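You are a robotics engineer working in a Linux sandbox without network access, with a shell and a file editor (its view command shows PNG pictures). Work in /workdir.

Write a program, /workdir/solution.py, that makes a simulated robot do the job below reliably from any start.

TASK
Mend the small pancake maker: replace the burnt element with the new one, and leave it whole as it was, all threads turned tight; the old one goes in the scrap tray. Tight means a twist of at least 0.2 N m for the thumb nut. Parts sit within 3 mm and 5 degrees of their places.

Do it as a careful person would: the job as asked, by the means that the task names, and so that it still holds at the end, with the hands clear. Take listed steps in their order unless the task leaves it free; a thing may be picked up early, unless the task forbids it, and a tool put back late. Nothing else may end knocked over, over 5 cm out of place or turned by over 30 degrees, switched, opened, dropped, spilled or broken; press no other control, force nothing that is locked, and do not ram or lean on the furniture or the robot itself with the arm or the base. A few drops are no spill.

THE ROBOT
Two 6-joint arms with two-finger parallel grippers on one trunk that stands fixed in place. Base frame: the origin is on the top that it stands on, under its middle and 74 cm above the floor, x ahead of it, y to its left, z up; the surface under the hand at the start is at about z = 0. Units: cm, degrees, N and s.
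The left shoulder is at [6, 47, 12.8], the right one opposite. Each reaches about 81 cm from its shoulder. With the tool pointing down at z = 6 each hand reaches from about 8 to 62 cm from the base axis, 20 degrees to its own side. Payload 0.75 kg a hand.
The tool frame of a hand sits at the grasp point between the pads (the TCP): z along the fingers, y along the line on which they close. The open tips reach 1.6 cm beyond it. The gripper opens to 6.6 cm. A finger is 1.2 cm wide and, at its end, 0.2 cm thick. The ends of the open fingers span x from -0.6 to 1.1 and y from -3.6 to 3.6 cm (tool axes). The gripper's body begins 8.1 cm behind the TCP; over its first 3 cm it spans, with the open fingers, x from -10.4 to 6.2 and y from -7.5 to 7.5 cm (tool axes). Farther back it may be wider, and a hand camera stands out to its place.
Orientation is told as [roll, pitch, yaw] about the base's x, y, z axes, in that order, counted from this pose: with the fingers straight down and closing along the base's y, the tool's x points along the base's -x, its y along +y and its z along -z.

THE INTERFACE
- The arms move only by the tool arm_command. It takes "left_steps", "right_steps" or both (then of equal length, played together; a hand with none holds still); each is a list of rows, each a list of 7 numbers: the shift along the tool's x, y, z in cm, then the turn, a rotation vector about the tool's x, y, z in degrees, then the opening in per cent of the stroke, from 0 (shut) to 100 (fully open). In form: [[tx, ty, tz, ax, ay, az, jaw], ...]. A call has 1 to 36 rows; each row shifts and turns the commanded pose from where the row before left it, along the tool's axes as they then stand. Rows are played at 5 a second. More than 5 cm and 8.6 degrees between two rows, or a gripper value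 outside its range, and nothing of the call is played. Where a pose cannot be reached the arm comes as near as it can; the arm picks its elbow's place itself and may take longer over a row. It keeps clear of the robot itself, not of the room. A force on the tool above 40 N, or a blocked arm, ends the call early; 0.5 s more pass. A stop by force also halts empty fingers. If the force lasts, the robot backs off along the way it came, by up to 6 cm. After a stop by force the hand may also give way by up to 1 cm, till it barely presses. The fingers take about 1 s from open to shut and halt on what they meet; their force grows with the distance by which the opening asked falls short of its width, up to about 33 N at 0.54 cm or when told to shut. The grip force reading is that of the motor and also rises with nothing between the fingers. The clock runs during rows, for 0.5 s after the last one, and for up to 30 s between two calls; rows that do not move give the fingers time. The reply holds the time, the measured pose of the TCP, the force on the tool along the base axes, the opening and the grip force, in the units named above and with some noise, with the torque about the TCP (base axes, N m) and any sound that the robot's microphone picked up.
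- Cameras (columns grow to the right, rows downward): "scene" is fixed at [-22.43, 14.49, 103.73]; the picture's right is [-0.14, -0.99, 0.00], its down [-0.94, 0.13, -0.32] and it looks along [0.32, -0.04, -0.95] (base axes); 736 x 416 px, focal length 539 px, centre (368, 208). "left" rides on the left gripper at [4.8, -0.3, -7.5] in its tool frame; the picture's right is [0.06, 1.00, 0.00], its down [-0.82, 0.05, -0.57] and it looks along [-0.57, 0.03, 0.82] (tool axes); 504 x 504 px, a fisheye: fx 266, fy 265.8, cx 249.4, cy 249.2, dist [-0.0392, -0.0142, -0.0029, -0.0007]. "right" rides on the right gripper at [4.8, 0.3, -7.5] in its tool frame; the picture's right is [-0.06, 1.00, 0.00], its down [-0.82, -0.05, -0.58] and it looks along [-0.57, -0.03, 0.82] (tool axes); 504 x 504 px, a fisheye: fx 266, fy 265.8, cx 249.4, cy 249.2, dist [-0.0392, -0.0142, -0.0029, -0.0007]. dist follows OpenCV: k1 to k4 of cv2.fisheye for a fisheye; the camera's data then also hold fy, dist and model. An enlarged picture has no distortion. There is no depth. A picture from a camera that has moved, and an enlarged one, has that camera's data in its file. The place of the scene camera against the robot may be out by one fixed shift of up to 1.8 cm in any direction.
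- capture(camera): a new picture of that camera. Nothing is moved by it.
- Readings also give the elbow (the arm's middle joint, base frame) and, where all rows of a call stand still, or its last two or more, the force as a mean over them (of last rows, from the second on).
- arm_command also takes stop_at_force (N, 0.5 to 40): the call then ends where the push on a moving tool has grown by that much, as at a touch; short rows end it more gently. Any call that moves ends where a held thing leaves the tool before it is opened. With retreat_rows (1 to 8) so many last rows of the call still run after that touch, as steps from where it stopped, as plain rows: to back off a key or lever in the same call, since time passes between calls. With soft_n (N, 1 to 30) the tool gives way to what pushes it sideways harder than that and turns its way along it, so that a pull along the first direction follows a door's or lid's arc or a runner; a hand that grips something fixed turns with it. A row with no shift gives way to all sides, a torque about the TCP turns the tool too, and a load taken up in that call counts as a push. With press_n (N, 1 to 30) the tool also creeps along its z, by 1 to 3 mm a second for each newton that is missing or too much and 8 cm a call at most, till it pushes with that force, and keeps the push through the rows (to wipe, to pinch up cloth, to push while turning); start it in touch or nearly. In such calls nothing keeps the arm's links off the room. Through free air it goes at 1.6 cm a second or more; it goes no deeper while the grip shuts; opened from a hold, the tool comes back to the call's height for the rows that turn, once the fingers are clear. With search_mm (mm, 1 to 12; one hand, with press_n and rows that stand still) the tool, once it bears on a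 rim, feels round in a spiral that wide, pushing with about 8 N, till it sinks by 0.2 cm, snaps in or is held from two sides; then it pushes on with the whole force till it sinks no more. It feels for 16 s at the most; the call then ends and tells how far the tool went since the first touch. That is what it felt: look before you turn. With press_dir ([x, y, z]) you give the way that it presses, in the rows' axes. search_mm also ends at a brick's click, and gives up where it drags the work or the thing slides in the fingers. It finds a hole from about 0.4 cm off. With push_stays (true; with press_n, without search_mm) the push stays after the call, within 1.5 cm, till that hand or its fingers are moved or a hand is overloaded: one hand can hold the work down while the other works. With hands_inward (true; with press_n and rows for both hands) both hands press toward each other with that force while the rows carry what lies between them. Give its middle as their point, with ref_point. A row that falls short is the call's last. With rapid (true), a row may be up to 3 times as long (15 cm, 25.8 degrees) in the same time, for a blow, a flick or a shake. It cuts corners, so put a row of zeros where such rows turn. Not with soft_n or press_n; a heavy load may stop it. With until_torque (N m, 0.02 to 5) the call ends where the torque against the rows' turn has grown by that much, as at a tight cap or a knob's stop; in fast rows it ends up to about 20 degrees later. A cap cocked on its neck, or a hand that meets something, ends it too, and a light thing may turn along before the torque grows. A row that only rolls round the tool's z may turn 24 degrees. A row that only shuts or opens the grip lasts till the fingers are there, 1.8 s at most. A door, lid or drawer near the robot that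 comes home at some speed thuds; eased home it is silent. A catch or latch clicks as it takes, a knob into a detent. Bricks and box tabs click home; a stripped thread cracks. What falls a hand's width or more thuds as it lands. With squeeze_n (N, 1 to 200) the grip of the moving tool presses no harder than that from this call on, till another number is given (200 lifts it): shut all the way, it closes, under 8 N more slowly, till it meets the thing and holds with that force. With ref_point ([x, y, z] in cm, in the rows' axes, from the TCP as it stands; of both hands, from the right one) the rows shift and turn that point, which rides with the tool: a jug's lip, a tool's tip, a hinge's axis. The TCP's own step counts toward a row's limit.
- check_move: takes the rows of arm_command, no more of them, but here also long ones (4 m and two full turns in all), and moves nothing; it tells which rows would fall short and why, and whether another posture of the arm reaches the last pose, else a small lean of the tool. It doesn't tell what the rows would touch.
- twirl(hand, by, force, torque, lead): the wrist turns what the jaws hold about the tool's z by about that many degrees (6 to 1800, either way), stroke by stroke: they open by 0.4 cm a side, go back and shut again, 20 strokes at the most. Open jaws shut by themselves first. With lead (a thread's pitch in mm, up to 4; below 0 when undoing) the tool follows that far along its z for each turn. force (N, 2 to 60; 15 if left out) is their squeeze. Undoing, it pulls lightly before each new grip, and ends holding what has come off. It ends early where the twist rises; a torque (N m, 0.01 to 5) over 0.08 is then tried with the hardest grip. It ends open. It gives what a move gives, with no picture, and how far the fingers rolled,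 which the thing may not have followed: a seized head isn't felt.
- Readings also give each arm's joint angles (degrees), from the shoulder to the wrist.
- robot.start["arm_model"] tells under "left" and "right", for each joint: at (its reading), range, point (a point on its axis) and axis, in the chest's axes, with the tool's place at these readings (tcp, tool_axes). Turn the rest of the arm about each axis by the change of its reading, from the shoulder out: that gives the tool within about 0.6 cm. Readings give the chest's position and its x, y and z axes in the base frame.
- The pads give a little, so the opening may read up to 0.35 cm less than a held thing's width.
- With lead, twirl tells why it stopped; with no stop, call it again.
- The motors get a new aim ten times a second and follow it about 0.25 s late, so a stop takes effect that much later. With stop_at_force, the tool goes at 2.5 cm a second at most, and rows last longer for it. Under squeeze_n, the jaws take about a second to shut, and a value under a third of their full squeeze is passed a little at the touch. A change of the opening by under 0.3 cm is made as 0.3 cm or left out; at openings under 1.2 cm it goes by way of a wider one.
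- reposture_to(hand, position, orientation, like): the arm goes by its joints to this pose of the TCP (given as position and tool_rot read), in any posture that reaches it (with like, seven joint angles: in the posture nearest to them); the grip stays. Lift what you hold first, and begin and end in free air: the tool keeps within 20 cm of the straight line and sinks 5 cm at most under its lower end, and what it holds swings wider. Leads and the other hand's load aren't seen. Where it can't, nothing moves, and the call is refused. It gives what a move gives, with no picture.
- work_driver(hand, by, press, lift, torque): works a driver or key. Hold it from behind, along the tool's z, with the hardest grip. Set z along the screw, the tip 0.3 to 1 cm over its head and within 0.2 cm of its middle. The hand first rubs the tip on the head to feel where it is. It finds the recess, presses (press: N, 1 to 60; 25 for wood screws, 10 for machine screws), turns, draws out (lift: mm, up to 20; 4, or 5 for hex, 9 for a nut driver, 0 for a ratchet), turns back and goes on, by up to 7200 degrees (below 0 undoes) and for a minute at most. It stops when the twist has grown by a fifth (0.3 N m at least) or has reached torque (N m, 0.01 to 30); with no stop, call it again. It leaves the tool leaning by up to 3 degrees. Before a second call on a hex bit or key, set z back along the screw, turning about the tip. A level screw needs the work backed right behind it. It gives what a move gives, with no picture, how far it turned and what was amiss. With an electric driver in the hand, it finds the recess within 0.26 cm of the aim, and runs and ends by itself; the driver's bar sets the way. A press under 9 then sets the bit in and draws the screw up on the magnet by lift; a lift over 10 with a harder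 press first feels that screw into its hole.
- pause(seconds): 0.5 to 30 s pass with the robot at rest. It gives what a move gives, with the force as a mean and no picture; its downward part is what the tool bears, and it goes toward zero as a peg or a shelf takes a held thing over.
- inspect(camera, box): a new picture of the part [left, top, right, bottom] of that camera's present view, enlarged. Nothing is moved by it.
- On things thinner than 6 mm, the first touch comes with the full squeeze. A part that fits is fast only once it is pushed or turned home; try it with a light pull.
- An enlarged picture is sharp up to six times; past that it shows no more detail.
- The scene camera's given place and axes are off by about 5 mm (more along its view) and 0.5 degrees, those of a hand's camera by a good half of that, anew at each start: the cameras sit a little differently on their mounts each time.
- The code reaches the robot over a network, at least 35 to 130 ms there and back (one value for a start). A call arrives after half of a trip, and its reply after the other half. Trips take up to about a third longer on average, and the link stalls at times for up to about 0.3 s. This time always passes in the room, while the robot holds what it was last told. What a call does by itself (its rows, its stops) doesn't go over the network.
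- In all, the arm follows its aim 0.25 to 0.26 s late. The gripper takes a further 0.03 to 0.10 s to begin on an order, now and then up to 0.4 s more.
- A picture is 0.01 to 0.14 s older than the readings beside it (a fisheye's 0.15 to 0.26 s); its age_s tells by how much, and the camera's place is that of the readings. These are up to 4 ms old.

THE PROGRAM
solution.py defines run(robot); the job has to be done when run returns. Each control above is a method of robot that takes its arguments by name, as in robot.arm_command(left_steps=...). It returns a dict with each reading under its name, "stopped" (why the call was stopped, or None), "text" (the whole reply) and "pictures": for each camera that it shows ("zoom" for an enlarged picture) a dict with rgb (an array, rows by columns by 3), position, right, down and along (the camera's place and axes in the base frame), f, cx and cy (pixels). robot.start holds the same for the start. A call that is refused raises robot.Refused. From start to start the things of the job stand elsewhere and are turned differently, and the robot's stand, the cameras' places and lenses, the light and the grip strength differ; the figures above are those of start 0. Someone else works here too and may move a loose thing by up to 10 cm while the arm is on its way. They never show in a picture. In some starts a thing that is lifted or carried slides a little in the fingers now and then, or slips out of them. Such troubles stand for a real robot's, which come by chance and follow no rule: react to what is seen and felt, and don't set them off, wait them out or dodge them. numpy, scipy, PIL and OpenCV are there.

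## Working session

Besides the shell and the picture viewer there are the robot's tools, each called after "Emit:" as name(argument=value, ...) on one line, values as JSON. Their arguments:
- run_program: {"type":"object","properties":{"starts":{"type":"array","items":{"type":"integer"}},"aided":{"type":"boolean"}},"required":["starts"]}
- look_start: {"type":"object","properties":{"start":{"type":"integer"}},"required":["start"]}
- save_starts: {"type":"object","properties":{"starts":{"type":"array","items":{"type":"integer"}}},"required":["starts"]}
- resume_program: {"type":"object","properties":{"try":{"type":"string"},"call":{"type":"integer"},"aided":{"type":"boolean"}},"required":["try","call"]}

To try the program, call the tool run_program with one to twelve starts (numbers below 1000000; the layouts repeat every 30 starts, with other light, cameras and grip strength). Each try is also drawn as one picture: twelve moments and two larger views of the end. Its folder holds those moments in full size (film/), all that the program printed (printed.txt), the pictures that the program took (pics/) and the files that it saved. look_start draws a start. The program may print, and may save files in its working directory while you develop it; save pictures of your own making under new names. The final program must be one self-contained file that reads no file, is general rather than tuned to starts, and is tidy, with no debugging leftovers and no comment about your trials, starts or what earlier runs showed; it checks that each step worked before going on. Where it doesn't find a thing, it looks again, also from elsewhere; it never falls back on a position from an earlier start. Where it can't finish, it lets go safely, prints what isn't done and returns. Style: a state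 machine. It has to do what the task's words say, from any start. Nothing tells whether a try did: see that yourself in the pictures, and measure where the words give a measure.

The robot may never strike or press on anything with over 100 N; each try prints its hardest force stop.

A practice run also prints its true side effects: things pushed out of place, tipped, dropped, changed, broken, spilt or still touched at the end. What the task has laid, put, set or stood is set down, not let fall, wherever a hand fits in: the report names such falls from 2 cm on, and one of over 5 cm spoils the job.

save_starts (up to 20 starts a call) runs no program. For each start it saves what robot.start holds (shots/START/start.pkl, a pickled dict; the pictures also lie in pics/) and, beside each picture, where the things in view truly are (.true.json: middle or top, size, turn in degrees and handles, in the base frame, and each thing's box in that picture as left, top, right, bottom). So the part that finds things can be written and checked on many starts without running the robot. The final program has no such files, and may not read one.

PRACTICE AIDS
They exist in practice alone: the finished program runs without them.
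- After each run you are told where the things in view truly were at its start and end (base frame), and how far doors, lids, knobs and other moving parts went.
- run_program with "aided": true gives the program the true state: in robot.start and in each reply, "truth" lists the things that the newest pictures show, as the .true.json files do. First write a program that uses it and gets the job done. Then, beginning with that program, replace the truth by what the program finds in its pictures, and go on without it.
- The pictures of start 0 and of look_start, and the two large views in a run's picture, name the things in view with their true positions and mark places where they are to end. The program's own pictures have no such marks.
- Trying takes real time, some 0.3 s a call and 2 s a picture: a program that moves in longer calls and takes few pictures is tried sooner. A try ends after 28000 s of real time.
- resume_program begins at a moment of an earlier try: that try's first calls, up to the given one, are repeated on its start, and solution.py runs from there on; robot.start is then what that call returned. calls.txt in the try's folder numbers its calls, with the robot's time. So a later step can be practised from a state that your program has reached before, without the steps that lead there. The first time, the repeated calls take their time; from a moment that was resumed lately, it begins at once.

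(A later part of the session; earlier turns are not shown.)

```bash
cd /workdir && cat src/p4_*.py src/p5_*.py
```

```text
# ---------------------------------------------------------------- the room

BODY_HEIGHT = 10.0
GRIPPER_BODY = np.array([[5.5, 0, -9, 2.5], [0, 6, -9.5, 2.2], [0, -6, -9.5, 2.2], [-8.5, 0, -10, 2.2], [0, 0, -10, 4]])
PLATE_AREA = np.array([[0, 0, 0, 8.6]] + [[x, side * y, 0, 1.7] for side in (1, -1)
                                          for x, y in ((0, 10), (0, 12), (-1, HANDLE_Y), (1, HANDLE_Y))])
MAKER_AREA = np.r_[PLATE_AREA, [[-8, 2, 0, 2], [-8, -2, 0, 2], [8, 0, 0, 1.8]]]
ELEMENT_AREA = np.array([[0, 0, 3.6, 6.0]])
NUT_AREA = np.array([[0, 0, 0, 2.6]])
TRAY_AREA = np.array([[x, y, 0, 3.5] for x in (-5.2, 0, 5.2) for y in (-5.6, 0, 5.6)])


def discs(area, poses):
    """The discs (x, y, radius) that an area of balls covers on the table, at a pose or at each of many."""
    middles = area[:, :3] @ np.swapaxes(poses[..., :2, :3], -1, -2) + poses[..., None, :2, 3]
    return np.concatenate([middles, np.broadcast_to(area[:, 3:], middles.shape[:-1] + (1,))], axis=-1)


def gap_between(own, others):
    distance = np.linalg.norm(own[..., None, :2] - others[:, :2], axis=-1)
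    return (distance - own[..., None, 2] - others[:, 2]).min(axis=(-1, -2))


class Room:
    """What the pictures have shown to be free: the table's top, and the air over the low things."""

    def __init__(self, views, low):
        table = self.seen_free(views, 0.0, ["table"])
        air = self.seen_free(views, BODY_HEIGHT, ["table", "yellow", "card"]) | table | low
        self.table, self.air = self.distances(table), self.distances(air)

    @staticmethod
    def seen_free(views, height, looks):
        free = np.zeros(GRID.shape[:2], np.uint8)
        for view in views:
            layers = [view.from_above(look, height) for look in looks]
            shown = (sum(values for values, _ in layers) > 0.6) & layers[0][1]
            free |= cv2.morphologyEx(shown.astype(np.uint8), cv2.MORPH_OPEN, np.ones((5, 5), np.uint8))
        return cv2.morphologyEx(free, cv2.MORPH_CLOSE, np.ones((3, 3), np.uint8))

    @staticmethod
    def distances(free):
        """For each cell the distance to the nearest one that is not free; negative inside those."""
        free[[0, -1]] = free[:, [0, -1]] = 0
        return GRID_STEP * (cv2.distanceTransform(free, cv2.DIST_L2, 5) - cv2.distanceTransform(1 - free, cv2.DIST_L2, 5))

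    @staticmethod
    def gap(distances, own):
        cells = np.clip(np.round((own[..., :2] - GRID[0, 0]) / GRID_STEP).astype(int), 0, np.array(GRID.shape[:2]) - 1)
        return (distances[cells[..., 0], cells[..., 1]] - own[..., 2]).min(axis=-1)

    def space(self, area, poses, taken):
        """How much room is left round an area set on the table, where the discs in taken are not free either."""
        own = discs(area, poses)
        return np.minimum(self.gap(self.table, own), gap_between(own, taken))

    def crowding(self, area, poses):
        """A cost for coming near to tall things."""
        return np.maximum(0.0, 1.5 - self.gap(self.air, discs(area, poses))) ** 2


# ---------------------------------------------------------------- handling things

TRAVEL_HEIGHT = 11.0
LOOKOUTS = [(14, 17, 20), (24, 6, 22), (14, 6, 22), (30, 22, 22), (24, 40, 22), (-2, 20, 22)]


class Thing:
    """A loose part: where it was last seen and, while it is held, how it sits in the hand."""

    def __init__(self, part, width, area, pose=None):
        self.part, self.width, self.area, self.pose = part, width, area, pose
        self.hand = self.grip = None


def best_of(fits):
    return max((found for found in fits if found and found.good), key=lambda found: found.merit, default=None)


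def other(hand):
    return HANDS[hand == "left"]


class Handler(Rig):
    """Moves the hands about the table, and finds, takes up and sets down things."""

    def __init__(self, robot):
        super().__init__(robot)
        self.room = None
        self.loads = {}

    def rest(self, hand):
        return self.arms[hand].eased(pointing_down(19, 27 * SIDE[hand], 16, -45 * SIDE[hand]))

    def way(self, hand, start, goal, height, area=GRIPPER_BODY):
        """Waypoints up to a height, across and down, keeping as clear of tall things as can be; and their cost."""
        arm = self.arms[hand]
        first, last = arm.eased(raised(start, height)), arm.eased(raised(goal, height))
        if self.room is None:
            return [first, last, goal], 0.0
        middle = (first[:3, 3] + last[:3, 3]) / 2
        detours = [[], [frame(first[:3, 3], last[:3, :3])], [frame(last[:3, 3], first[:3, :3])]]
        detours += [[frame(middle + 6 * turn((0, 0, side))[0], end[:3, :3])] for side in range(0, 360, 90) for end in (first, last)]
        unavoidable, ways = self.room.crowding(area, np.array([first, last])).max(), []
        for detour in detours:
            across = [first, *map(arm.eased, detour), last]
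            passed = np.concatenate([arm.between(a, b) for a, b in zip(across, across[1:])])
            cost = self.room.crowding(area, passed).max() + 3 * max(0, *[arm.elbow_out(pose) for pose in passed[::2]]) ** 2
            ways.append((across + [goal], cost + 0.3 * len(detour)))
            if cost < unavoidable + 0.3:
                break
        return min(ways, key=lambda way: way[1])

    def travel(self, goals, height=TRAVEL_HEIGHT, pace=4.0, **options):
        """Takes hands, with what they hold, over the low things to poses; an idle hand makes way first."""
        for hand in HANDS:
            if hand not in goals and hand not in self.loads and self.miss(hand, self.rest(hand)) > 5.0:
                self.move({hand: self.way(hand, self.arms[hand].pose, self.rest(hand), TRAVEL_HEIGHT)[0]}, rest=0)
        routes = {}
        for hand, goal in goals.items():
            load, area = self.loads.get(hand), GRIPPER_BODY
            if load:
                area = np.r_[area, np.column_stack([apply(load.grip, load.area[:, :3]), load.area[:, 3]])]
            if self.miss(hand, goal) > 2.0:
                routes[hand] = self.way(hand, self.arms[hand].pose, goal, height, area)[0]
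            else:
                routes[hand] = [goal]
        self.move(routes, pace, **options)

    def locate(self, part, last=None, region=True):
        """Looks for a part, first from over its last place and then from all over the table."""
        lookouts = [(hand, pointing_down(x, y * SIDE[hand], z, 0, 25)) for x, y, z in LOOKOUTS for hand in HANDS[::-1]]
        if last is not None:
            lookouts.sort(key=lambda lookout: length((lookout[1] - last)[:2, 3]))
        for hand, lookout in lookouts:
            if hand not in self.loads:
                self.travel({hand: self.arms[hand].eased(lookout)}, rest=2, opening=STROKE)
                found = search(self.look(hand), part, region)
                if found:
                    return found.pose
        raise Setback(part.name + " is not to be seen")

    def take(self, things, **options):
        """Shuts the hands on things, and checks that each is held."""
        self.grip(things, 0, **options)
        for hand, thing in things.items():
            arm = self.arms[hand]
            if not arm.holds(thing.width):
                raise Setback(f"the fingers did not close on {thing.part.name} as they should")
            thing.hand, thing.grip = hand, inverse(arm.pose) @ thing.pose
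            self.loads[hand] = thing

    def let_go(self, hands):
        self.play({hand: [[0.0] * 6 + [100 * min(STROKE, self.arms[hand].opening + 1.4) / STROKE]] * 2 for hand in hands})
        for hand in list(hands):
            self.drop_from_books(hand)

    def drop_from_books(self, hand):
        thing = self.loads.pop(hand, None)
        if thing:
            thing.pose, thing.hand = self.arms[hand].pose @ thing.grip, None

    def check_hold(self, hand, slack, others=(), view=None, part=None):
        """Sees how the held thing now sits in the fingers."""
        thing = self.loads[hand]
        view, part = view or self.look(hand), part or thing.part
        found = fit([view], part, view.tool @ thing.grip, NEAR, slack, others)
        if not found.good:
            found = fit([view], part, view.tool @ thing.grip, WIDE, 3 * np.array(slack), others)
        if not self.arms[hand].holds(thing.width):
            raise Setback(thing.part.name + " has slipped out")
        if found.good:
            thing.grip = inverse(view.tool) @ found.pose
        return view

    def tool_for(self, hand, pose):
        """Where a hand must be for the thing that it holds to have a pose."""
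        return pose @ inverse(self.loads[hand].grip)

    def height_over(self, hand, place):
        return (inverse(place) @ self.arms[hand].pose @ self.loads[hand].grip)[2, 3]

    def let_down(self, hand, place, heights):
        """Lowers the held thing over a place, step by step; tells whether it got as far as it should."""
        for height in heights:
            self.move({hand: self.tool_for(hand, shifted(place, height * UP))}, 0.2, rest=2)
            print("down", height, P6(inverse(place) @ self.arms[hand].pose @ self.loads[hand].grip), self.arms[hand].force)
            if self.height_over(hand, place) > height + 0.25:
                return False
        return True

    def feel_way(self, hand, place, height):
        """Feels round with the held thing where it has caught on a rim; tells whether it sank to a height."""
        down = -self.arms[hand].pose[2, :3]
        self.play({hand: [[0.0] * 7] * 2}, press_n=8, search_mm=3, press_dir=down.tolist())
        return self.height_over(hand, place) < height

    def back_off(self, hands, distance=4.0):
        self.move({hand: self.arms[hand].eased(backed_off(self.arms[hand].pose, distance)) for hand in hands}, 3.0, rest=0)
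```

```bash
cd /workdir && cat src/p6_*.py
```

```text
# ---------------------------------------------------------------- the job

SURVEY_POSES = [(-4, 13, 18, 30), (0, 14, 12, 75), (3, 11, 12, -20)]
UNCALIBRATED = (2, 2, 1, 4, 4, 6)
ON_THE_SPOT = (0.5, 0.5, 0.25, 0.7, 0.7, 1.5)
NUT_GRASP = pointing_down(0, 0, 2.6)
NUT_OPENING = 3.7
UNDO_ANGLE = 2320.0
PITCH = 0.1
PLATE_GRASPS = {hand: pointing_down(2.75, SIDE[hand] * HANDLE_Y, HANDLE_BOTTOM + 2.2, 0, 6) for hand in HANDS}
PLATE_GRASP = PLATE_GRASPS["left"]
PLATE_SAG, PLATE_LIFT = 8.0, 3.8
PLATE_WATCH = pointing_down(-1, -13, 13.5)
ELEMENT_GRASPS = [frame((0, 0, 3.7), turn((0, -lean, 0))) @ flat(0, 0, 0, flip) @ pointing_down(0.35, 0, 1.35)
                  for flip in (0, 180) for lean in (0, 11, 22)]
IN_HAND = (0.4, 0.2, 0.4, 2, 5, 2)
RELAY_COST = 12.0
SETBACKS_PER_STATE, SETBACKS_IN_ALL = 6, 20


def seat(hand):
    """Where a hand's nut sits on the maker."""
    return frame((0, SIDE[hand] * STUD_Y, PLATE_TOP))


def about(point, vector):
    """A turn about a point."""
    return frame(point, turn(vector)) @ inverse(frame(point))


def drooping(angle):
    """The plate with its far end hanging lower than the handle by which it is held."""
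    return about((0, HANDLE_Y, 4.2), (angle, 0, 0))


def upright(pose):
    """The pose stood flat on the table."""
    return flat(*pose[:2, 3], 0, yaw_of(pose))


def facing(pose, yaw=0.0):
    """Of the two poses of a part that is nearly the same when turned half round, the one nearer to a yaw."""
    return pose if abs(wrap(yaw_of(pose) - yaw)) <= 90 else pose @ flat(0, 0, 0, 180)


class Job(Handler):
    """The state machine: each state is a method that does one step, checks it and names the next."""

    def __init__(self, robot):
        super().__init__(robot)
        self.first_shots = [Shot(arm, robot.start["pictures"][hand]) for hand, arm in self.arms.items()]
        self.maker = self.tray = self.relay = self.plate_place = None
        self.socket_turn = np.eye(4)
        self.nuts = {hand: Thing(NUT, NUT_WIDTH, NUT_AREA) for hand in HANDS}
        self.plate = Thing(PLATE, HANDLE_WIDTH, PLATE_AREA)
        self.old, self.new = (Thing(part, BLOCK_WIDTH, ELEMENT_AREA) for part in (OLD, NEW))
        self.threaded = {hand: UNDO_ANGLE for hand in HANDS}
        self.nut_places = {}

    def run(self, state="survey"):
        setbacks = []
        while state:
            try:
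                state = self.step(state)
            except (Setback, self.robot.Refused) as trouble:
                print(f"{state}: {trouble}")
                setbacks.append(state)
                if setbacks.count(state) >= SETBACKS_PER_STATE or len(setbacks) >= SETBACKS_IN_ALL:
                    return
                self.recover()

    def step(self, state):
        return getattr(self, state)()

    def recover(self):
        for hand, arm in self.arms.items():
            if hand in self.loads and not arm.holds(self.loads[hand].width):
                self.drop_from_books(hand)
        empty = [hand for hand in HANDS if hand not in self.loads]
        if empty:
            self.let_go(empty)
            self.go({hand: self.arms[hand].eased(raised(self.arms[hand].pose, TRAVEL_HEIGHT)) for hand in empty}, 2.0)

    # ------------------------------------------------------------ looking round

    def survey(self):
        """Finds the maker, and learns from it where the hands and their cameras truly are."""
        scenes = [self.robot.start["pictures"]["scene"]]

        def shoot_from(goals):
            self.move({hand: self.arms[hand].eased(goal) for hand, goal in goals.items()}, 4.5, rest=2, opening=STROKE)
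            scenes.append(self.robot.capture(camera="scene")["pictures"]["scene"])
            return [self.shoot(hand) for hand in HANDS]

        shots = shoot_from({hand: pointing_down(14, 17 * SIDE[hand], 20, 0, 25) for hand in HANDS})
        found = best_of(search(shot.view(), MAKER, slack=UNCALIBRATED) for shot in shots)
        maker = facing(upright(found.pose if found else self.locate(MAKER)))
        for x, y, z, yaw in SURVEY_POSES:
            shots += shoot_from({hand: maker @ pointing_down(x, y * SIDE[hand], z, -yaw * SIDE[hand]) for hand in HANDS})
        for arm in self.arms.values():
            self.calibrate_camera([shot for shot in shots if shot.arm is arm])
        for reaches in (WIDE, NEAR):
            fits = [fit([shot.view()], MAKER, maker, reaches, UNCALIBRATED) for shot in shots]
            sightings = [(shot, found) for shot, found in zip(shots, fits) if found.good]
            if len({shot.arm for shot, _ in sightings}) < 2:
                raise Setback("the maker is not seen well enough")
            maker = self.calibrate_arms(sightings, maker)
        if min(sum(shot.arm is arm for shot, _ in sightings) for arm in self.arms.values()) < 3:
            raise Setback("the maker is not seen well enough")
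        self.maker = maker
        views = [shot.view() for shot in shots[:4] + self.first_shots]
        scenes = [View(scene, camera_pose(scene)) for scene in scenes]
        found = best_of(search(scene, MAKER, around(maker, 4), (2, 2, 0.1, 0.1, 0.1, 2)) for scene in scenes[:2])
        for scene in scenes:
            scene.pose = shifted(scene.pose, (maker - found.pose)[:3, 3] if found else 0)
        self.room = Room(views + scenes + [shot.view() for shot in shots[4:]], around(maker, 10.5))
        elsewhere = ~around(maker, 14)
        for thing, part in ((None, TRAY), (self.new, NEW)):
            found = best_of(search(view, part, elsewhere) for view in views[1::2])
            pose = found.pose if found else self.locate(part, region=elsewhere)
            if thing:
                thing.pose = pose
            else:
                self.tray = upright(pose)
        return "plan_places"

    def taken(self, without=None):
        """The discs of the table that the known things stand on."""
        things = [thing for thing in (self.plate, self.old, self.new, *self.nuts.values())
                  if thing is not without and thing.pose is not None and not thing.hand]
        return np.vstack([discs(MAKER_AREA, self.maker), discs(TRAY_AREA, self.tray)]
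                         + [discs(thing.area, thing.pose) for thing in things])

    def effort(self, hand, tool):
        return self.arms[hand].strain(tool) + self.room.crowding(GRIPPER_BODY, tool)

    def plan_places(self):
        """Chooses free places on the table for the plate and the nuts, leaving one for passing an element on."""
        self.old.pose = self.maker
        taken = self.taken()
        passing = self.plan_move(self.old, self.tray_places())[2]
        if length((passing - self.tray)[:2, 3]) > 3:
            taken = np.r_[taken, discs(ELEMENT_AREA + [0, 0, 0, 1], passing)]
        start = self.maker @ PLATE_GRASP
        places = np.array([flat(x, y, -HANDLE_BOTTOM, yaw_of(self.maker) + yaw) for x, y in GRID[::3, ::3].reshape(-1, 2)
                           for yaw in range(-120, 121, 15) if y > -5])
        costs = 4 * np.maximum(0, 2.0 - self.room.space(PLATE_AREA, places, taken)) ** 2
        costs += 0.03 * np.linalg.norm((places @ frame((0, -HANDLE_Y, 0)) - self.maker @ frame((0, -HANDLE_Y, 0)))[:, :2, 3], axis=1)
        costs += 0.03 * np.linalg.norm((places @ PLATE_GRASP - start)[:, :2, 3], axis=1)
        near = np.argsort(costs)[:1500]
        costs[near] += [self.effort("left", place @ PLATE_GRASP) for place in places[near]]
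        near = near[np.argsort(costs[near])[:12]]
        area = np.column_stack([apply(inverse(PLATE_GRASP), PLATE_AREA[:, :3]), PLATE_AREA[:, 3]])
        costs[near] += [self.way("left", start, place @ PLATE_GRASP, TRAVEL_HEIGHT, area)[1] for place in places[near]]
        self.plate_place = places[near[costs[near].argmin()]]
        print("plate place", P6(self.plate_place), costs[near], "passing", P6(passing))
        taken = np.r_[taken, discs(PLATE_AREA, self.plate_place), discs(NUT_AREA, self.plate_place @ PLATE_GRASP)]
        for hand in HANDS:
            stud = self.maker @ seat(hand)
            places = np.array([flat(x, y) for x, y in GRID[around(stud, 16)][::2] if SIDE[hand] * (y - stud[1, 3]) > -1])
            costs = 4 * np.maximum(0, 1.2 - self.room.space(NUT_AREA, places, taken)) ** 2
            costs += 0.2 * np.linalg.norm((places - stud)[:, :2, 3], axis=1)
            near = np.argsort(costs)[:150]
            costs[near] += [self.effort(hand, place @ NUT_GRASP) for place in places[near]]
            self.nut_places[hand] = places[near[costs[near].argmin()]]
            print("nut place", P6(self.nut_places[hand]), costs[near].min())
        return "undo_nuts"

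    def see_maker(self, view, part, others=()):
        """The maker's pose as one hand's camera has it."""
        found = fit([view], part, self.maker, NEAR, ON_THE_SPOT, others)
        if not found.good:
            found = best_of([fit([view], part, self.maker, WIDE, others=others), search(view, part, around(self.maker, 14))])
        if not found:
            self.maker = facing(upright(self.locate(part, self.maker)))
            raise Setback("the maker was not where it had been")
        moved = length((found.pose - self.maker)[:2, 3])
        self.maker = facing(upright(found.pose))
        if moved > 1.5:
            raise Setback("the maker has moved")
        return facing(found.pose)

    # ------------------------------------------------------------ the nuts

    def roll_range(self, hands):
        """The yaws between which these hands can roll side by side."""
        ends = [sorted(yaw_of(arm.pose @ frame(axes=DOWN)) + (limit - arm.joints[5]) * np.sign(arm.axes[5, 2])
                       for limit in (-168, 168)) for arm in map(self.arms.get, hands)]
        return max(-120, *[low for low, _ in ends]), min(120, *[high for _, high in ends])

    def roll_rows(self, angle, opening):
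        """Rows that roll a hand anticlockwise, seen from above."""
        count = max(1, math.ceil(abs(angle) / 23.5))
        return [[0, 0, 0, 0, 0, -angle / count, 100 * opening / STROKE]] * count

    def come_over_nuts(self, hands):
        """Brings the open hands over the nuts on the maker, and sees where these are."""
        self.travel({hand: backed_off(self.maker @ seat(hand) @ NUT_GRASP, 3.3) for hand in hands}, rest=2, opening=STROKE)
        for hand in hands:
            view = self.look(hand)
            maker = self.see_maker(view, MAKER)
            rise = PITCH * (UNDO_ANGLE - self.threaded[hand]) / 360
            found = fit([view], NUT, shifted(maker @ seat(hand), rise * UP), CLOSE, (0.3, 0.3, 0.05, 0.5, 0.5, 0.01))
            if not found.good:
                raise Setback("a nut is not seen on its stud")
            self.nuts[hand].pose = found.pose

    def undo_nuts(self):
        """Unscrews the nuts, stroke by stroke, and lifts those that have come free."""
        hands = [hand for hand in HANDS if self.threaded[hand] > 0]
        self.come_over_nuts(hands)
        low, high = self.roll_range(hands)
        grasps = {hand: self.nuts[hand].pose @ flat(0, 0, 0, low - yaw_of(self.nuts[hand].pose)) @ NUT_GRASP for hand in hands}
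        self.settle({hand: backed_off(grasp, 2.2) for hand, grasp in grasps.items()}, pace=3.0, opening=NUT_OPENING + 0.5)
        self.settle(grasps, opening=NUT_OPENING)
        left_to_turn = min(self.threaded[hand] for hand in hands)
        angle = (left_to_turn - 1) % (high - low) + 1
        while True:
            self.take({hand: self.nuts[hand] for hand in hands}, squeeze_n=200)
            rows = self.roll_rows(angle, 0)
            left_to_turn -= angle
            if left_to_turn > 1:
                jaw = 100 * NUT_OPENING / STROKE
                rows += [[0] * 6 + [jaw], [0, 0, -PITCH * angle / 360, 0, 0, 0, jaw]] + self.roll_rows(-angle, NUT_OPENING)
            stopped = self.play({hand: rows for hand in hands})
            for hand in hands:
                self.threaded[hand] = max(1.0, self.threaded[hand] - angle)
            if stopped:
                raise Setback("a stroke was stopped: " + stopped)
            if left_to_turn <= 1:
                break
            angle = high - low
        for hand in hands:
            start = self.arms[hand].pose
            if self.go({hand: shifted(start, 1.0 * UP)}, 0.35, stop_at_force=8):
                self.go({hand: start}, 0.5)
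                self.let_go([hand])
                self.threaded[hand] = 180.0
            else:
                self.threaded[hand] = 0.0
        return "park_nuts"

    def park_nuts(self):
        """Stands the nuts that are in the hands on the table."""
        hands = [hand for hand in HANDS if hand in self.loads]
        empty = [hand for hand in HANDS if hand not in self.loads]
        if empty:
            self.back_off(empty)
        if hands:
            self.move({hand: pointing_down(*self.arms[hand].pose[:2, 3], 9.3) for hand in hands}, 3.0, rest=2)
            for hand in hands:
                self.check_hold(hand, (0.2, 0.2, 0.2, 3, 3, 0.01))
            self.travel({hand: self.nut_places[hand] @ backed_off(NUT_GRASP, 0.8) for hand in hands}, 9.3, 3.0)
            self.move({hand: shifted(self.arms[hand].pose, -((self.arms[hand].pose @ self.nuts[hand].grip)[2, 3] + 0.05) * UP)
                       for hand in hands}, 0.5)
            self.let_go(hands)
            self.back_off(hands)
        return "undo_nuts" if any(self.threaded.values()) else "take_plate_off"

    # ------------------------------------------------------------ the plate

    def find_again(self, hand, thing, others=()):
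        """Sees a thing from the hand that is about to take it; it is a setback if it is not about where it was."""
        view, last = self.look(hand), thing.pose
        found = fit([view], thing.part, last, NEAR, others=others)
        if not found.good or found.share < 0.72:
            found = best_of([found, fit([view], thing.part, last, WIDE, others=others), search(view, thing.part, around(last, 14))])
        thing.pose = found.pose if found else self.locate(thing.part, last)
        if thing is self.plate:
            thing.pose = facing(thing.pose, yaw_of(last))
        change = inverse(last) @ thing.pose
        if not found or length(apply(change, thing.part.middle) - thing.part.middle) > 2.0 or length(turn_of(change[:3, :3])) > 15:
            raise Setback(thing.part.name + " is not where it was")
        return view

    def take_plate(self):
        """Has the plate level in the left hand, held by a corner of its handle; the right one helps it off the studs."""
        if not self.plate.hand:
            hands = HANDS if length((self.plate.pose - self.maker)[:2, 3]) < 1.0 else ["left"]
            self.travel({hand: backed_off(self.plate.pose @ PLATE_GRASPS[hand], 5.0) for hand in hands}, rest=2, opening=STROKE)
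            grasps = {}
            for hand in hands[::-1]:
                self.find_again(hand, self.plate, [(BASE, self.maker)])
                grasps[hand] = self.plate.pose @ PLATE_GRASPS[hand]
            self.settle({hand: backed_off(grasp, 2.5) for hand, grasp in grasps.items()}, 0.15, opening=HANDLE_WIDTH + 1.4)
            self.settle(grasps, pace=0.8)
            self.grip(hands, 0, squeeze_n=200)
            self.take({"left": self.plate})
            lifted = {hand: shifted(self.arms[hand].pose, 3.0 * UP) for hand in hands}
            propped = self.tool_for("left", shifted(self.plate.pose, 3.0 * UP) @ drooping(-PLATE_SAG))
            self.move(lifted | {"left": propped}, 0.4); tr("plate", "maker")
            self.plate.grip = self.plate.grip @ drooping(PLATE_SAG)
            if "right" in hands:
                self.let_go(["right"])
                self.back_off(["right"]); tr("plate", "maker")
        self.check_hold("left", (0.3, 0.2, 0.3, 4, 3, 1), [(BASE, self.maker)])
        held = self.arms["left"].pose @ self.plate.grip
        self.move({"left": self.tool_for("left", shifted(upright(held), max(held[2, 3], PLATE_LIFT) * UP))}, 1.5); tr("plate")

    def take_plate_off(self):
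        """Lifts the plate off the studs and lays it aside."""
        self.plate.pose = self.maker if self.plate.pose is None else self.plate.pose
        self.take_plate()
        self.travel({"left": self.tool_for("left", shifted(self.plate_place, 1.5 * UP))}, self.arms["left"].pose[2, 3], 2.5, rest=2)
        self.check_hold("left", (0.3, 0.2, 0.3, 2, 2, 1)); tr("plate")
        self.move({"left": self.tool_for("left", self.plate_place @ drooping(0.7 * PLATE_SAG))}, 0.5); tr("plate"); show(self, "left")
        self.let_go(["left"])
        self.back_off(["left"])
        self.plate.pose = self.plate_place
        return "scrap_old"

    # ------------------------------------------------------------ the elements

    def fetch_element(self, thing, goals):
        """Has an element in a hand, clear of where it lay; gives that hand and the place to take the element to."""
        hand, grasp, place = self.plan_move(thing, goals)
        if not thing.hand:
            arm, others = self.arms[hand], [(BASE, self.maker)]
            hover = arm.eased(backed_off(thing.pose @ grasp, 6.0))
            self.travel({hand: hover}, rest=2, opening=STROKE)
            view = self.find_again(hand, thing, others)
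            self.settle({hand: backed_off(thing.pose @ grasp, 2.8)}, 0.15, opening=BLOCK_WIDTH + 1.4, rest=2)
            found = fit([view, self.look(hand)], thing.part, thing.pose, CLOSE, others=others)
            if not found.good:
                raise Setback(thing.part.name + " is not where it was")
            thing.pose = found.pose
            self.settle({hand: thing.pose @ grasp}, pace=1.0)
            self.take({hand: thing}, squeeze_n=200)
            self.move({hand: [shifted(arm.pose, 1.6 * UP), arm.eased(shifted(arm.pose, 3.0 * UP))]}, 0.6, rest=2)
        self.check_hold(hand, IN_HAND, [(BASE, self.maker)])
        return hand, place

    def lay_element(self, hand, place):
        """Sets the element in a hand down on its pins."""
        self.travel({hand: self.tool_for(hand, shifted(place, 1.0 * UP))}, 10.0, 3.0, rest=2)
        self.check_hold(hand, IN_HAND)
        self.move({hand: self.tool_for(hand, shifted(place, -0.1 * UP))}, 0.5)
        self.let_go([hand])
        self.back_off([hand])

    def scrap_old(self):
        """Pulls the burnt element and brings it to the tray, by way of the table if one hand can't reach both."""
        hand, place = self.fetch_element(self.old, self.tray_places())
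        self.lay_element(hand, place)
        return "fit_new" if length((place - self.tray)[:2, 3]) < 3 else "scrap_old"

    def fit_new(self):
        """Brings the new element to the maker, by way of the table if one hand can't reach both."""
        hand, place = self.fetch_element(self.new, [self.maker @ self.socket_turn])
        if length((place - self.maker)[:2, 3]) < 3:
            return "plug_in"
        self.lay_element(hand, place)
        return "fit_new"

    def plug_in(self):
        """Lines the new element's pins up with the socket, lets them in and lets go."""
        hand = self.new.hand
        if not hand:
            return "fit_new"
        self.travel({hand: self.tool_for(hand, shifted(self.maker @ self.socket_turn, 3.0 * UP))}, 10.5, 3.0, rest=2)
        for height in (2.2, 1.7, 1.4):
            view = self.look(hand)
            home = self.see_maker(view, BASE, [(NEW, view.tool @ self.new.grip)]) @ self.socket_turn
            self.check_hold(hand, (0.2, 0.1, 0.2, 1, 3, 1), [(BASE, self.maker)], view, NEW_INSIDE)
            print("rel", P6(inverse(home) @ view.tool @ self.new.grip))
            self.move({hand: self.tool_for(hand, shifted(home, height * UP))}, 0.4, rest=2)
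        if not self.let_down(hand, home, (1.0, 0.6)) and not self.feel_way(hand, home, 0.7):
            raise Setback("the pins do not go into the socket")
        self.let_down(hand, home, (0.3,))
        self.let_go([hand])
        self.back_off([hand], 3.5)
        self.presser = hand
        return "press_home"

    def press_home(self):
        """Presses on the element's block with the fingertips till it snaps in."""
        hand = self.presser
        arm = self.arms[hand]
        yaw = min((0, 180), key=lambda yaw: length(turn_of((inverse(arm.pose) @ self.maker @ pointing_down(0, 0, 0, yaw))[:3, :3])))
        press = flat(0, 0, 0, yaw) @ pointing_down(0.35, 0, 6.5)
        snapped = False
        for force in (28, 33, 38, None):
            self.travel({hand: self.maker @ backed_off(press, 2.0)}, rest=2, opening=STROKE)
            view = self.look(hand)
            maker = self.see_maker(view, BASE, [(NEW, self.maker @ self.socket_turn)])
            found = fit([view], NEW_INSIDE, shifted(maker @ self.socket_turn, 0.1 * UP), CLOSE, (0.1, 0.1, 0.3, 2, 2, 2), [(BASE, maker)])
            proud = (inverse(maker) @ found.pose)[2, 3]
            print("proud", proud); tr("new")
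            if not found.good or proud > 0.8:
                self.new.pose = self.locate(NEW, self.maker)
                return "fit_new"
            if snapped or force is None and proud < 0.1:
                self.back_off([hand])
                return "put_plate_on"
            if force is None:
                raise Setback("the new element does not snap in")
            self.move({hand: maker @ backed_off(press, 1.2)}, 1.0, opening=2.0, rest=3)
            self.move({hand: maker @ press}, 0.3)
            self.heard = ""
            for _ in range(6):
                self.go({hand: shifted(arm.pose, -0.03 * min(force - arm.force[2], 16) * UP)}, 0.2, rest=2)
                show(self, hand)
                snapped = "snap" in self.heard
                if snapped or arm.force[2] > force - 1:
                    break

    def tray_places(self):
        return [self.tray @ flat(0, 0, TRAY_FLOOR, yaw) @ ON_ITS_PINS for yaw in range(0, 360, 30)]

    def plan_move(self, thing, goals):
        """The hand, the grasp and the place for an element's next move: to a goal, or to where the other hand can take it on."""
        def efforts(hand, poses, grasps=ELEMENT_GRASPS):
            return np.array([[self.effort(hand, pose @ grasp) for grasp in grasps] for pose in poses])

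        spots = np.array([flat(x, y) for x, y in GRID[::2, ::2].reshape(-1, 2)
                          if all(length(arm.shoulder[:2] - (x, y)) < 62 for arm in self.arms.values())])
        cramp = 4 * np.maximum(0, 2.0 - self.room.space(ELEMENT_AREA, spots, self.taken(thing))) ** 2
        roomy = np.argsort(cramp + 0.02 * np.abs(spots[:, 1, 3]))[:30]
        stops = [spot @ flat(0, 0, 0, yaw) @ ON_ITS_PINS for spot in spots[roomy] for yaw in range(0, 360, 45)]
        plans = []
        for hand in [thing.hand] if thing.hand else HANDS:
            grasps = [inverse(thing.grip)] if thing.hand else ELEMENT_GRASPS
            taking = 0 if thing.hand else efforts(hand, [thing.pose])
            handing_on = (efforts(other(hand), stops) + efforts(other(hand), goals).min(axis=0)).min(axis=1)
            extra = np.r_[np.zeros(len(goals)), RELAY_COST + handing_on + np.repeat(cramp[roomy], 8)]
            costs = taking + efforts(hand, goals + stops, grasps) + extra[:, None]
            place, grasp = np.unravel_index(costs.argmin(), costs.shape)
            plans.append((costs.min(), hand, grasps[grasp], (goals + stops)[place]))
        print("plans", [(round(p[0], 1), p[1], P6(p[3])) for p in plans])
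        return min(plans, key=lambda plan: plan[0])[1:]


def run(robot):
    Job(robot).run()
```

```bash
cd /workdir && cat dev/tail.py build.py dev/ed.py dev/off.py; ls runs; nproc
```

```text
# ---- dev tail
import pickle,time,glob,os,sys,traceback,io
np.set_printoptions(precision=2,suppress=True,linewidth=200)
def P6(p): return np.r_[p[:3,3],turn_of(p[:3,:3])]
def T6(p): return np.r_[p[:3,3],turn_of(p[:3,:3]@DOWN)]
class Tap:
    def __init__(s,robot,n=0): s.r=robot; s.start=robot.start; s.n=n; s.truth={}; s.t=robot.start.get('t',0); s.last=robot.start; s.note(robot.start)
    def note(s,r):
        k={}
        for t in r.get('truth') or []:
            if 'centre' in t: k.setdefault(t['name'],[]).append(t)
        s.truth.update(k)
    def __getattr__(s,name):
        f=getattr(s.r,name)
        def g(**k):
            try: r=f(**k)
            except s.r.Refused as e: print('REFUSED',name,e); raise
            s.n+=1; s.note(r); s.t=r.get('t',s.t)
            if 'left_position' in r:
                s.last=r
                extra=[l for l in r['text'].split('\n') if any(w in l for w in('heard','reach','short','clear of'))]
                if DEV.get('v') or r.get('stopped') or extra:
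                    hs=[h for h in HANDS if k.get(h+'_steps') or k.get('hand')==h] or HANDS
                    print(f'   [{s.n} {s.t:.1f}]',name,max(len(k.get(h+'_steps',[])) for h in HANDS),{a:b for a,b in k.items() if 'steps' not in a},*[f"{h[0]}:{r[h+'_position']} F{r[h+'_ft_force']} M{r[h+'_moment']} o{r[h+'_opening']}" for h in hs],(r.get('stopped') or '')[:90],[e[:110] for e in extra] or '')
                if name in('twirl',) or 'search_mm' in k or 'until_torque' in k and DEV.get('v'): print('      ',[l for l in r['text'].split('\n') if not l.startswith(('left_','right_','chest','t:'))])
            return r
        return g if callable(f) and name!='Refused' else f
def _named(): return {k:v for k,v in globals().items() if isinstance(v,Part)}
class Pk(pickle.Pickler):
    def persistent_id(s,o):
        if isinstance(o,Tap): return 'robot'
        if isinstance(o,Part): return next((k for k,v in _named().items() if v is o),None)
        if isinstance(o,type) and globals().get(o.__name__) is o and o.__module__==Part.__module__: return 'class '+o.__name__
class Up(pickle.Unpickler):
    def persistent_load(s,i): return s.tap if i=='robot' else globals()[i.split()[-1]]
def dump(o,f):
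    with open(f,'wb') as fh: Pk(fh).dump(o)
def load(f,tap=None):
    u=Up(open(f,'rb')); u.tap=tap; return u.load()
TAP=None; FITS=[]
def tr(*names,fresh=True):
    if fresh: TAP.capture(camera='scene')
    for n,ts in TAP.truth.items():
        if any(a in n for a in names):
            for t in ts: print('      TRUE',n,t['centre'],'yaw',t['yaw'],'tilt',t['tilt'],{k:v for k,v in t.items() if k not in('name','centre','yaw','tilt','size','box','foot_top_z')} or '')
def draw(view,items,k=2):
    im=cv2.resize(np.clip(view.rgb-6,0,255).astype(np.uint8)[...,::-1]*(0.7+0.3*(view.valid[...,None]>0)).astype(np.float32),None,fx=k,fy=k,interpolation=cv2.INTER_CUBIC).clip(0,255).astype(np.uint8)
    im=np.ascontiguousarray(im)
    for model,pose,o in items:
        P,O,L=model.outline(apply(inverse(pose),view.pose[:3,3]),[(a.solids,inverse(pose)@b) for a,b in o])
        if not len(P): continue
        px=view.project(apply(pose,P)); n=unit(view.project(apply(pose,P+.02*O))-px); f,c,u=find_edges(view,px,n,L,2.5,model.faint)
        for p,ff,cc,uu in zip(px,f,c,u):
            if uu: cv2.circle(im,tuple(int(v) for v in ((p+.5)*k-.5)*16),20,(0,255,0) if cc>.2 and abs(ff)<1.5 else (255,0,255),-1,cv2.LINE_AA,4)
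    return im
_fit,_search,_depth=fit,search,[0]
def _report(kind,views,part,f,others=()):
    name=next((k for k,v in _named().items() if v is part),type(part).__name__)
    if f is None: print(f'   ({TAP.n}) {kind} {name}: none'); return
    print(f'   ({TAP.n}) {kind} {name}: {P6(f.pose)} mid {apply(f.pose,part.middle)} share {f.share:.2f} n {f.count}'+('' if f.good else ' BAD'))
    if DEV.get('draw','1')=='1':
        os.makedirs('fits',exist_ok=True); FITS.append(0)
        cv2.imwrite(f'fits/{TAP.n:03d}_{len(FITS):03d}_{name}.jpg',draw(views[-1],[(part,f.pose,others)]),[1,85])
def fit(views,part,guess,reaches=NEAR,slack=None,others=()):
    f=_fit(views,part,guess,reaches,slack,others)
    if not _depth[0] and TAP: _report('fit',views,part,f,others)
    return f
def search(view,part,*a,**k):
    _depth[0]+=1
    try: f=_search(view,part,*a,**k)
    finally: _depth[0]-=1
    if TAP: _report('search',[view],part,f)
    return f
def show(job,*hs):
    for h in hs or HANDS: a=job.arms[h]; print('     ',TAP.n,h,T6(a.pose),'F',a.force,'M',a.moment,'o',a.opening)
def mapimg(job,f='map.png'):
    ims=[]
    for d in(job.room.table,job.room.air):
        im=np.where(d[...,None]>0,np.uint8([90,160,90]),np.uint8([40,40,40])).astype(np.uint8); im=cv2.resize(im,None,fx=3,fy=3,interpolation=0)
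        for (x,y,r) in job.taken(): cv2.circle(im,(int((y+60)*6),int((x+25)*6)),int(r*6),(0,255,255),1)
        ims.append(im[::-1,::-1])
    cv2.imwrite(f,np.hstack(ims))
_step=Job.step
class Halt(BaseException): pass
def step(job,state):
    print(f'== {state} at call {TAP.n} t {TAP.t:.0f}'); dump((job,state),f'ck_{TAP.n:03d}_{state}.pkl')
    if DEV.get('stop')==state: raise Halt
    if 'dev_'+state in globals(): return globals()['dev_'+state](job)
    nxt=_step(job,state)
    if state=='plan_places': mapimg(job)
    if TAP.truth and DEV.get('tr'): tr('maker','plate','nut','element')
    return nxt
Job.step=step
def run(robot):
    global TAP
    if 'ck' in DEV:
        f=glob.glob('/workdir/runs/%03d_*/ck_*%s*.pkl'%(int(DEV['ck'].split(':')[0]),DEV['ck'].split(':')[1]))[0]
        TAP=Tap(robot,int(os.path.basename(f)[3:6])); job,state=load(f,TAP); print('resumed',f); job.__dict__.setdefault('heard','')
        if 'left_position' in robot.start:
            for a in job.arms.values(): a.update(robot.start); a.upper_arm=length(a.points[2]-a.shoulder)
    else: TAP=Tap(robot); job,state=Job(TAP),'survey'
    t0=time.time()
    try: job.run(DEV.get('state',state))
    except Halt: pass
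    except Exception: traceback.print_exc(file=sys.stdout)
    print('END call',TAP.n,'t',TAP.t,'real',round(time.time()-t0))
_go=Rig.go
def go(s,goals,pace=4.0,rest=1,opening=None,**o):
    pre={h:(s.arms[h].joints.copy(),s.arms[h].play.copy(),s.arms[h].path(g if isinstance(g,list) else [g],pace)[1:]) for h,g in goals.items()}
    st=_go(s,goals,pace,rest,opening,**o)
    with open('moves.txt','a') as f:
        for h,(j0,p0,(j1,p1)) in pre.items(): f.write(repr((TAP.n,h,pace,rest,bool(st),h in getattr(s,'loads',{}),*[np.round(v,3).tolist() for v in(j0,p0,j1,p1,s.arms[h].joints)]))+'\n')
    return st
Rig.go=go
import sys,glob
src=''.join(open(f).read() for f in sorted(glob.glob('/workdir/src/p*.py')))
if len(sys.argv)>1:
    src+='\n\nDEV='+repr(dict(a.split('=') for a in sys.argv[1:] if '=' in a))+'\n'+open('/workdir/dev/tail.py').read()
    for a in sys.argv[1:]:
        if a.endswith('.py'): src+='\n'+open(a).read()
compile(src,'solution.py','exec')
open('/workdir/solution.py','w').write(src); print('built',src.count('\n'),'lines')
def sub(f,a,b,n=1):
    f='/workdir/src/'+f if '/' not in f else f
    import glob
    f=glob.glob(f+'*')[0] if not f.endswith('.py') else f
    s=open(f).read(); assert s.count(a)>=1,(f,a); s=s.replace(a,b) if n==0 else s.replace(a,b,n); open(f,'w').write(s)
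def block(f,start,end,new):
    import glob
    f=glob.glob('/workdir/src/'+f+'*')[0]; s=open(f).read(); i=s.index(start); j=s.index(end,i+1) if end else len(s)
    open(f,'w').write(s[:i]+new+s[j:])
import sys,glob,json,os,subprocess,numpy as np,cv2
src=''.join(open(f).read() for f in sorted(glob.glob('/workdir/src/p*.py')))+"\nDEV={'draw':'0'}\n"+open('/workdir/dev/tail.py').read()
import types
S=types.ModuleType('solution'); sys.modules['solution']=S; exec(compile(src,'sol','exec'),S.__dict__); globals().update({k:v for k,v in S.__dict__.items() if not k.startswith('__')})
def job_of(pat): return load(sorted(glob.glob('/workdir/runs/'+pat))[0])[0]
def view_of(job,png,opening):
    d=json.load(open(png[:-4]+'.json')); d['rgb']=cv2.imread(png)[...,::-1].copy()
    hand='left' if 'left' in os.path.basename(png) else 'right'; arm=job.arms[hand]
    tool=camera_pose(d)@inverse(arm.given_camera); arm.joints=arm.rough_joints(tool); arm.opening=opening
    return Shot(arm,d).view()
002_start1
004_start6
005_start6
006_start18
007_start18
008_start18
009_start18
010_start18
011_start18
012_start18
013_start18
014_start18
015_start18
016_start18
017_start18
018_start18
019_start18
020_start18
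021_start18
022_start0
022_start11
022_start18
022_start2
022_start3
022_start5
022_start7
022_start9
023_start18
024_start18
025_start18
026_start18
027_start18
028_start18
2
```

View /workdir/start0/pics/000_scene.png

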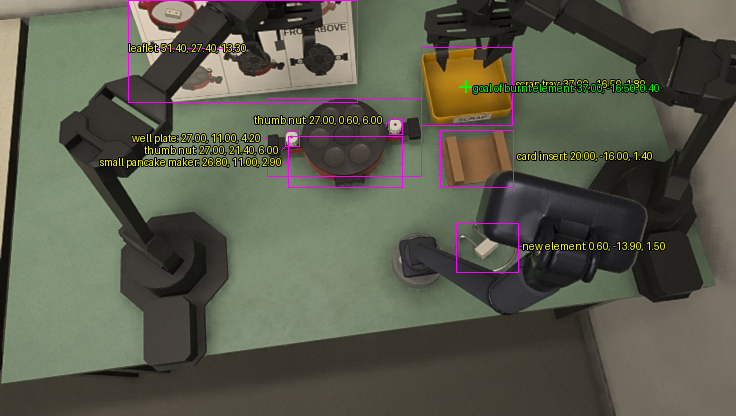

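```bash
cd /workdir && ls /tmp/*.py; cat runs/028_start18/printed.txt | cut -c1-200 | head -60; cat /tmp/t.py | head -60
```

```text
/tmp/a.py
/tmp/f1.py
/tmp/f2.py
/tmp/f3.py
/tmp/f4.py
/tmp/f5.py
/tmp/f6.py
/tmp/f7.py
/tmp/t.py
resumed /workdir/runs/024_start18/ck_088_scrap_old.pkl
== scrap_old at call 88 t 150
   (90) fit PLATE: [ 12.67  25.3   -3.24   0.01  -0.01 -60.63] mid [12.67 25.3   1.24] share 0.59 n 76
a at [ 2.23 14.43  5.72 -0.04  6.04 -0.4 ] want [ 2.2  14.4   5.75  0.    6.    0.  ] [-1.3  0.7  0.5]
   (97) fit PLATE: [ 12.72  25.41  -3.19   0.02  -0.02 -60.32] mid [12.72 25.41  1.29] share 0.59 n 49
[ 2.36 14.33  5.67 -0.04  6.04 -0.72]
open 2.36 32.7
a SAG roll 2.1 tilt 1 dxy [0.25 0.02] dyaw 1.3 open 2.36 [ 0.17 -0.66 -0.03]
a SAG roll 2.3 tilt 1 dxy [0.23 0.08] dyaw 1.3 open 2.36 [ 0.19 -0.67 -0.04]
      104 left [ 26.29  30.39   2.44   2.79   5.57 -61.35] F [-0.3  0.7  0.3] M [-0.01  0.02  0.03] o 3.78
   (108) fit PLATE: [ 12.67  25.44  -3.29   0.02  -0.   -60.23] mid [12.67 25.44  1.19] share 0.62 n 81
b at [ 2.19 14.4   5.86 -0.3   5.95  0.4 ] want [ 2.2 14.4  6.   0.   6.   0. ] [ 0.4 -0.9  3. ]
   (114) fit PLATE: [ 12.66  25.52  -3.2    0.04  -0.02 -59.78] mid [12.65 25.51  1.28] share 0.58 n 48
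[ 2.36 14.34  5.73 -0.3   6.06  0.06]
open 2.36 32.9
b SAG roll 1.9 tilt 1 dxy [0.35 0.03] dyaw 0.8 open 2.36 [ 0.17 -0.64 -0.03]
b SAG roll 2.1 tilt 2 dxy [0.44 0.07] dyaw 0.8 open 2.36 [ 0.19 -0.64 -0.05]
      121 left [ 26.16  30.73   2.48   2.63   5.91 -59.94] F [0.2 0.7 1.2] M [-0.01 -0.03  0.01] o 3.78
   (125) fit PLATE: [ 12.66  25.61  -3.26   0.01  -0.01 -59.72] mid [12.66 25.61  1.22] share 0.61 n 79
c at [ 2.18 14.35  5.47 -0.4   0.02  0.04] want [ 2.2 14.4  5.6  0.   0.   0. ] [ 0.7 -0.2  2.8]
   (131) fit PLATE: [ 12.63  25.63  -3.2    0.02  -0.02 -59.03] mid [12.63 25.63  1.28] share 0.70 n 76
[ 2.34 14.37  5.34 -0.51  0.12 -0.64]
open 2.36 33.7
c SAG roll 1.9 tilt 2 dxy [0.29 0.06] dyaw 1.0 open 2.36 [ 0.14 -0.67 -0.03]
c SAG roll 1.7 tilt 2 dxy [0.2  0.06] dyaw 1.0 open 2.36 [ 0.18 -0.68 -0.04]
      138 left [ 26.13  31.01   2.15  -0.59   0.83 -59.58] F [ 0.  -0.5  1.8] M [0.07 0.14 0.03] o 3.78
   (142) fit PLATE: [ 12.55  25.74  -3.27   0.    -0.   -58.98] mid [12.55 25.74  1.21] share 0.62 n 79
d at [ 2.29 14.39  5.6  -0.01 11.83  0.14] want [ 2.3 14.4  5.5  0.  12.   0. ] [ 2.2 -2.9 -2.1]
   (148) fit PLATE: [ 12.54  25.83  -3.28   0.    -0.   -58.3 ] mid [12.54 25.83  1.2 ] share 0.53 n 45 BAD
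[ 2.45 14.31  5.62  0.05 12.13 -0.45]
open 2.36 33.3
d SAG roll 1.3 tilt 1 dxy [0.22 0.03] dyaw 0.3 open 2.36 [ 0.18 -0.67 -0.04]
d SAG roll 1.7 tilt 1 dxy [0.21 0.11] dyaw 0.3 open 2.36 [ 0.27 -0.6  -0.05]
      155 left [ 25.89  31.34   2.32   6.09  11.11 -58.89] F [ 1.  -0.8  4.4] M [0.03 0.17 0.03] o 3.75
   (159) fit PLATE: [ 12.41  25.97  -3.26   0.01  -0.01 -58.46] mid [12.41 25.97  1.22] share 0.55 n 72
e at [ 2.36 14.53  5.8   0.29 11.72 -0.12] want [ 2.35 14.4   5.8   0.   12.    0.  ] [ 2.4 -2.6 -0.7]
   (167) fit PLATE: [ 12.53  26.12  -3.23   0.02  -0.02 -58.08] mid [12.53 26.12  1.25] share 0.57 n 49
[ 2.5  14.32  5.77  0.42 11.73 -0.51]
open 2.36 32.7
e SAG roll 2.5 tilt 1 dxy [0.19 0.08] dyaw 1.1 open 2.39 [ 0.18 -0.68 -0.03]
e SAG roll 2.3 tilt 1 dxy [0.31 0.1 ] dyaw 1.1 open 2.39 [ 0.2  -0.67 -0.01]
      174 left [ 25.86  31.54   2.53   5.94  10.7  -58.72] F [ 0.  -0.6  1.2] M [0.07 0.09 0.05] o 3.78
   (178) fit PLATE: [ 12.36  26.14  -3.31   0.02  -0.01 -58.06] mid [12.36 26.14  1.17] share 0.63 n 82
f at [ 2.27 14.42  5.58  0.24  5.8   0.06] want [ 2.2 14.4  5.5  0.   6.   0. ] [ 3.  -3.4 -1. ]
   (184) fit PLATE: [ 12.41  26.23  -3.21   0.03  -0.02 -57.67] mid [12.41 26.23  1.27] share 0.57 n 47
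[ 2.4  14.34  5.48  0.44  5.8  -0.45]
open 2.39 19.8
f SAG roll 12.4 tilt 10 dxy [0.2  0.28] dyaw 0.7 open 2.6 [ 0.22 -0.63 -0.03]
f SAG roll 12.2 tilt 10 dxy [0.28 0.31] dyaw 0.7 open 2.6 [ 0.18 -0.62 -0.03]
      191 left [ 26.2   31.95   2.45   3.49   4.6  -58.49] F [3.  1.1 9.8] M [-0.05  0.22  0.01] o 3.72
   (195) fit PLATE: [ 12.17  26.12  -3.27   0.01  -0.01 -58.39] mid [12.17 26.12  1.21] share 0.60 n 75
g at [ 2.2  14.49  5.59 -0.08 11.73 -0.02] want [ 2.3 14.4  5.5  0.  12.   0. ] [ 2.1 -2.5 -1.1]
   (201) fit PLATE: [ 12.19  26.3   -3.26   0.01  -0.02 -57.69] mid [12.18 26.3   1.22] share 0.54 n 46 BAD
[ 2.46 14.34  5.58 -0.02 11.93 -0.63]
open 2.39 19.5
g SAG roll 10.5 tilt 9 dxy [-0.15  0.25] dyaw -0.3 open 2.6 [ 0.16 -0.65  0.02]
g SAG roll 10.6 tilt 9 dxy [-0.07  0.28] dyaw -0.3 open 2.6 [ 0.17 -0.66 -0.06]
      208 left [ 25.52  31.82   2.35   5.73  10.94 -58.56] F [ 0.9 -0.6  1.4] M [0.04 0.08 0.04] o 3.78
   (212) fit PLATE: [ 11.89  26.63  -3.29  -0.    -0.01 -59.2 ] mid [11.89 26.63  1.19] share 0.58 n 75
h at [ 2.32 14.29  5.52 -0.11 17.86  0.07] want [ 2.4 14.4  5.5  0.  18.   0. ] [ 1.1 -0.6 -2.2]
def dev_scrap_old(self):
    arm=self.arms['left']; H=HANDLE_BOTTOM
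    V={k:pointing_down(x,HANDLE_Y,H+z,0,p) for k,(x,z,p) in zip('abcdefgh',[(2.2,2.45,6),(2.2,2.7,6),(2.2,2.3,0),(2.3,2.2,12),(2.35,2.5,12),(2.2,2.2,6),(2.3,2.2,12),(2.4,2.2,18)])}
    for k in DEV['V']:
        G=V[k]
        self.travel({'left':backed_off(self.plate.pose@PLATE_GRASP,6.0)},rest=2,opening=STROKE)
        f=fit([self.look('left')],PLATE,upright(self.plate.pose)@frame((0,0,-H)),WIDE,(2,2,0.2,0.3,0.3,6)); P=self.plate.pose=f.pose
        try:
            if k in 'EF': self.move({'left':backed_off(P@G,6.0)},3.0)
            O=frame((np.sign(G[0,3])*1.0,0,0)); self.settle({'left':P@O@backed_off(G,3.0)},0.15,opening=3.4); self.move({'left':P@O@G},1.0)
            self.settle({'left':P@G},pace=0.3,tries=2); print(k,'at',T6(inverse(P)@arm.pose),'want',T6(G),arm.force)
            self.grip(['left'],0,squeeze_n=22 if k in 'fgh' else 200); v=self.look('left'); P=fit([v],PLATE,P,NEAR,(1,.3,.1,.1,.1,2)).pose if G[0,3]>0 else P; print(T6(inverse(P)@arm.pose)); g0=inverse(arm.pose)@P; print('open',arm.opening,TAP.last['left_grip_force'])
            self.move({'left':shifted(P,5*UP)@drooping(-3)@inverse(g0)},0.6,rest=3)
            for i in range(2):
                TAP.capture(camera='scene'); t=TAP.truth['well plate'][0]; mid=apply(arm.pose@g0@drooping(3),(0,0,4.2)); dz=t['centre'][2]-mid[2]
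                print(k,'SAG roll',round(3-np.degrees(dz/14.4),1),'tilt',t['tilt'],'dxy',P[:2,:2].T@(t['centre']-mid)[:2],'dyaw',round(wrap(t['yaw']+90-yaw_of(P)),1),'open',arm.opening,arm.moment)
                if i==0: self.look('left'); self.call('pause',seconds=2)
            self.move({'left':P@inverse(g0)},0.6,rest=1)
        except Setback as e: print(e)
        self.let_go(['left']); show(self,'left'); self.move({'left':P@O@G},1.0); self.back_off(['left'])
```

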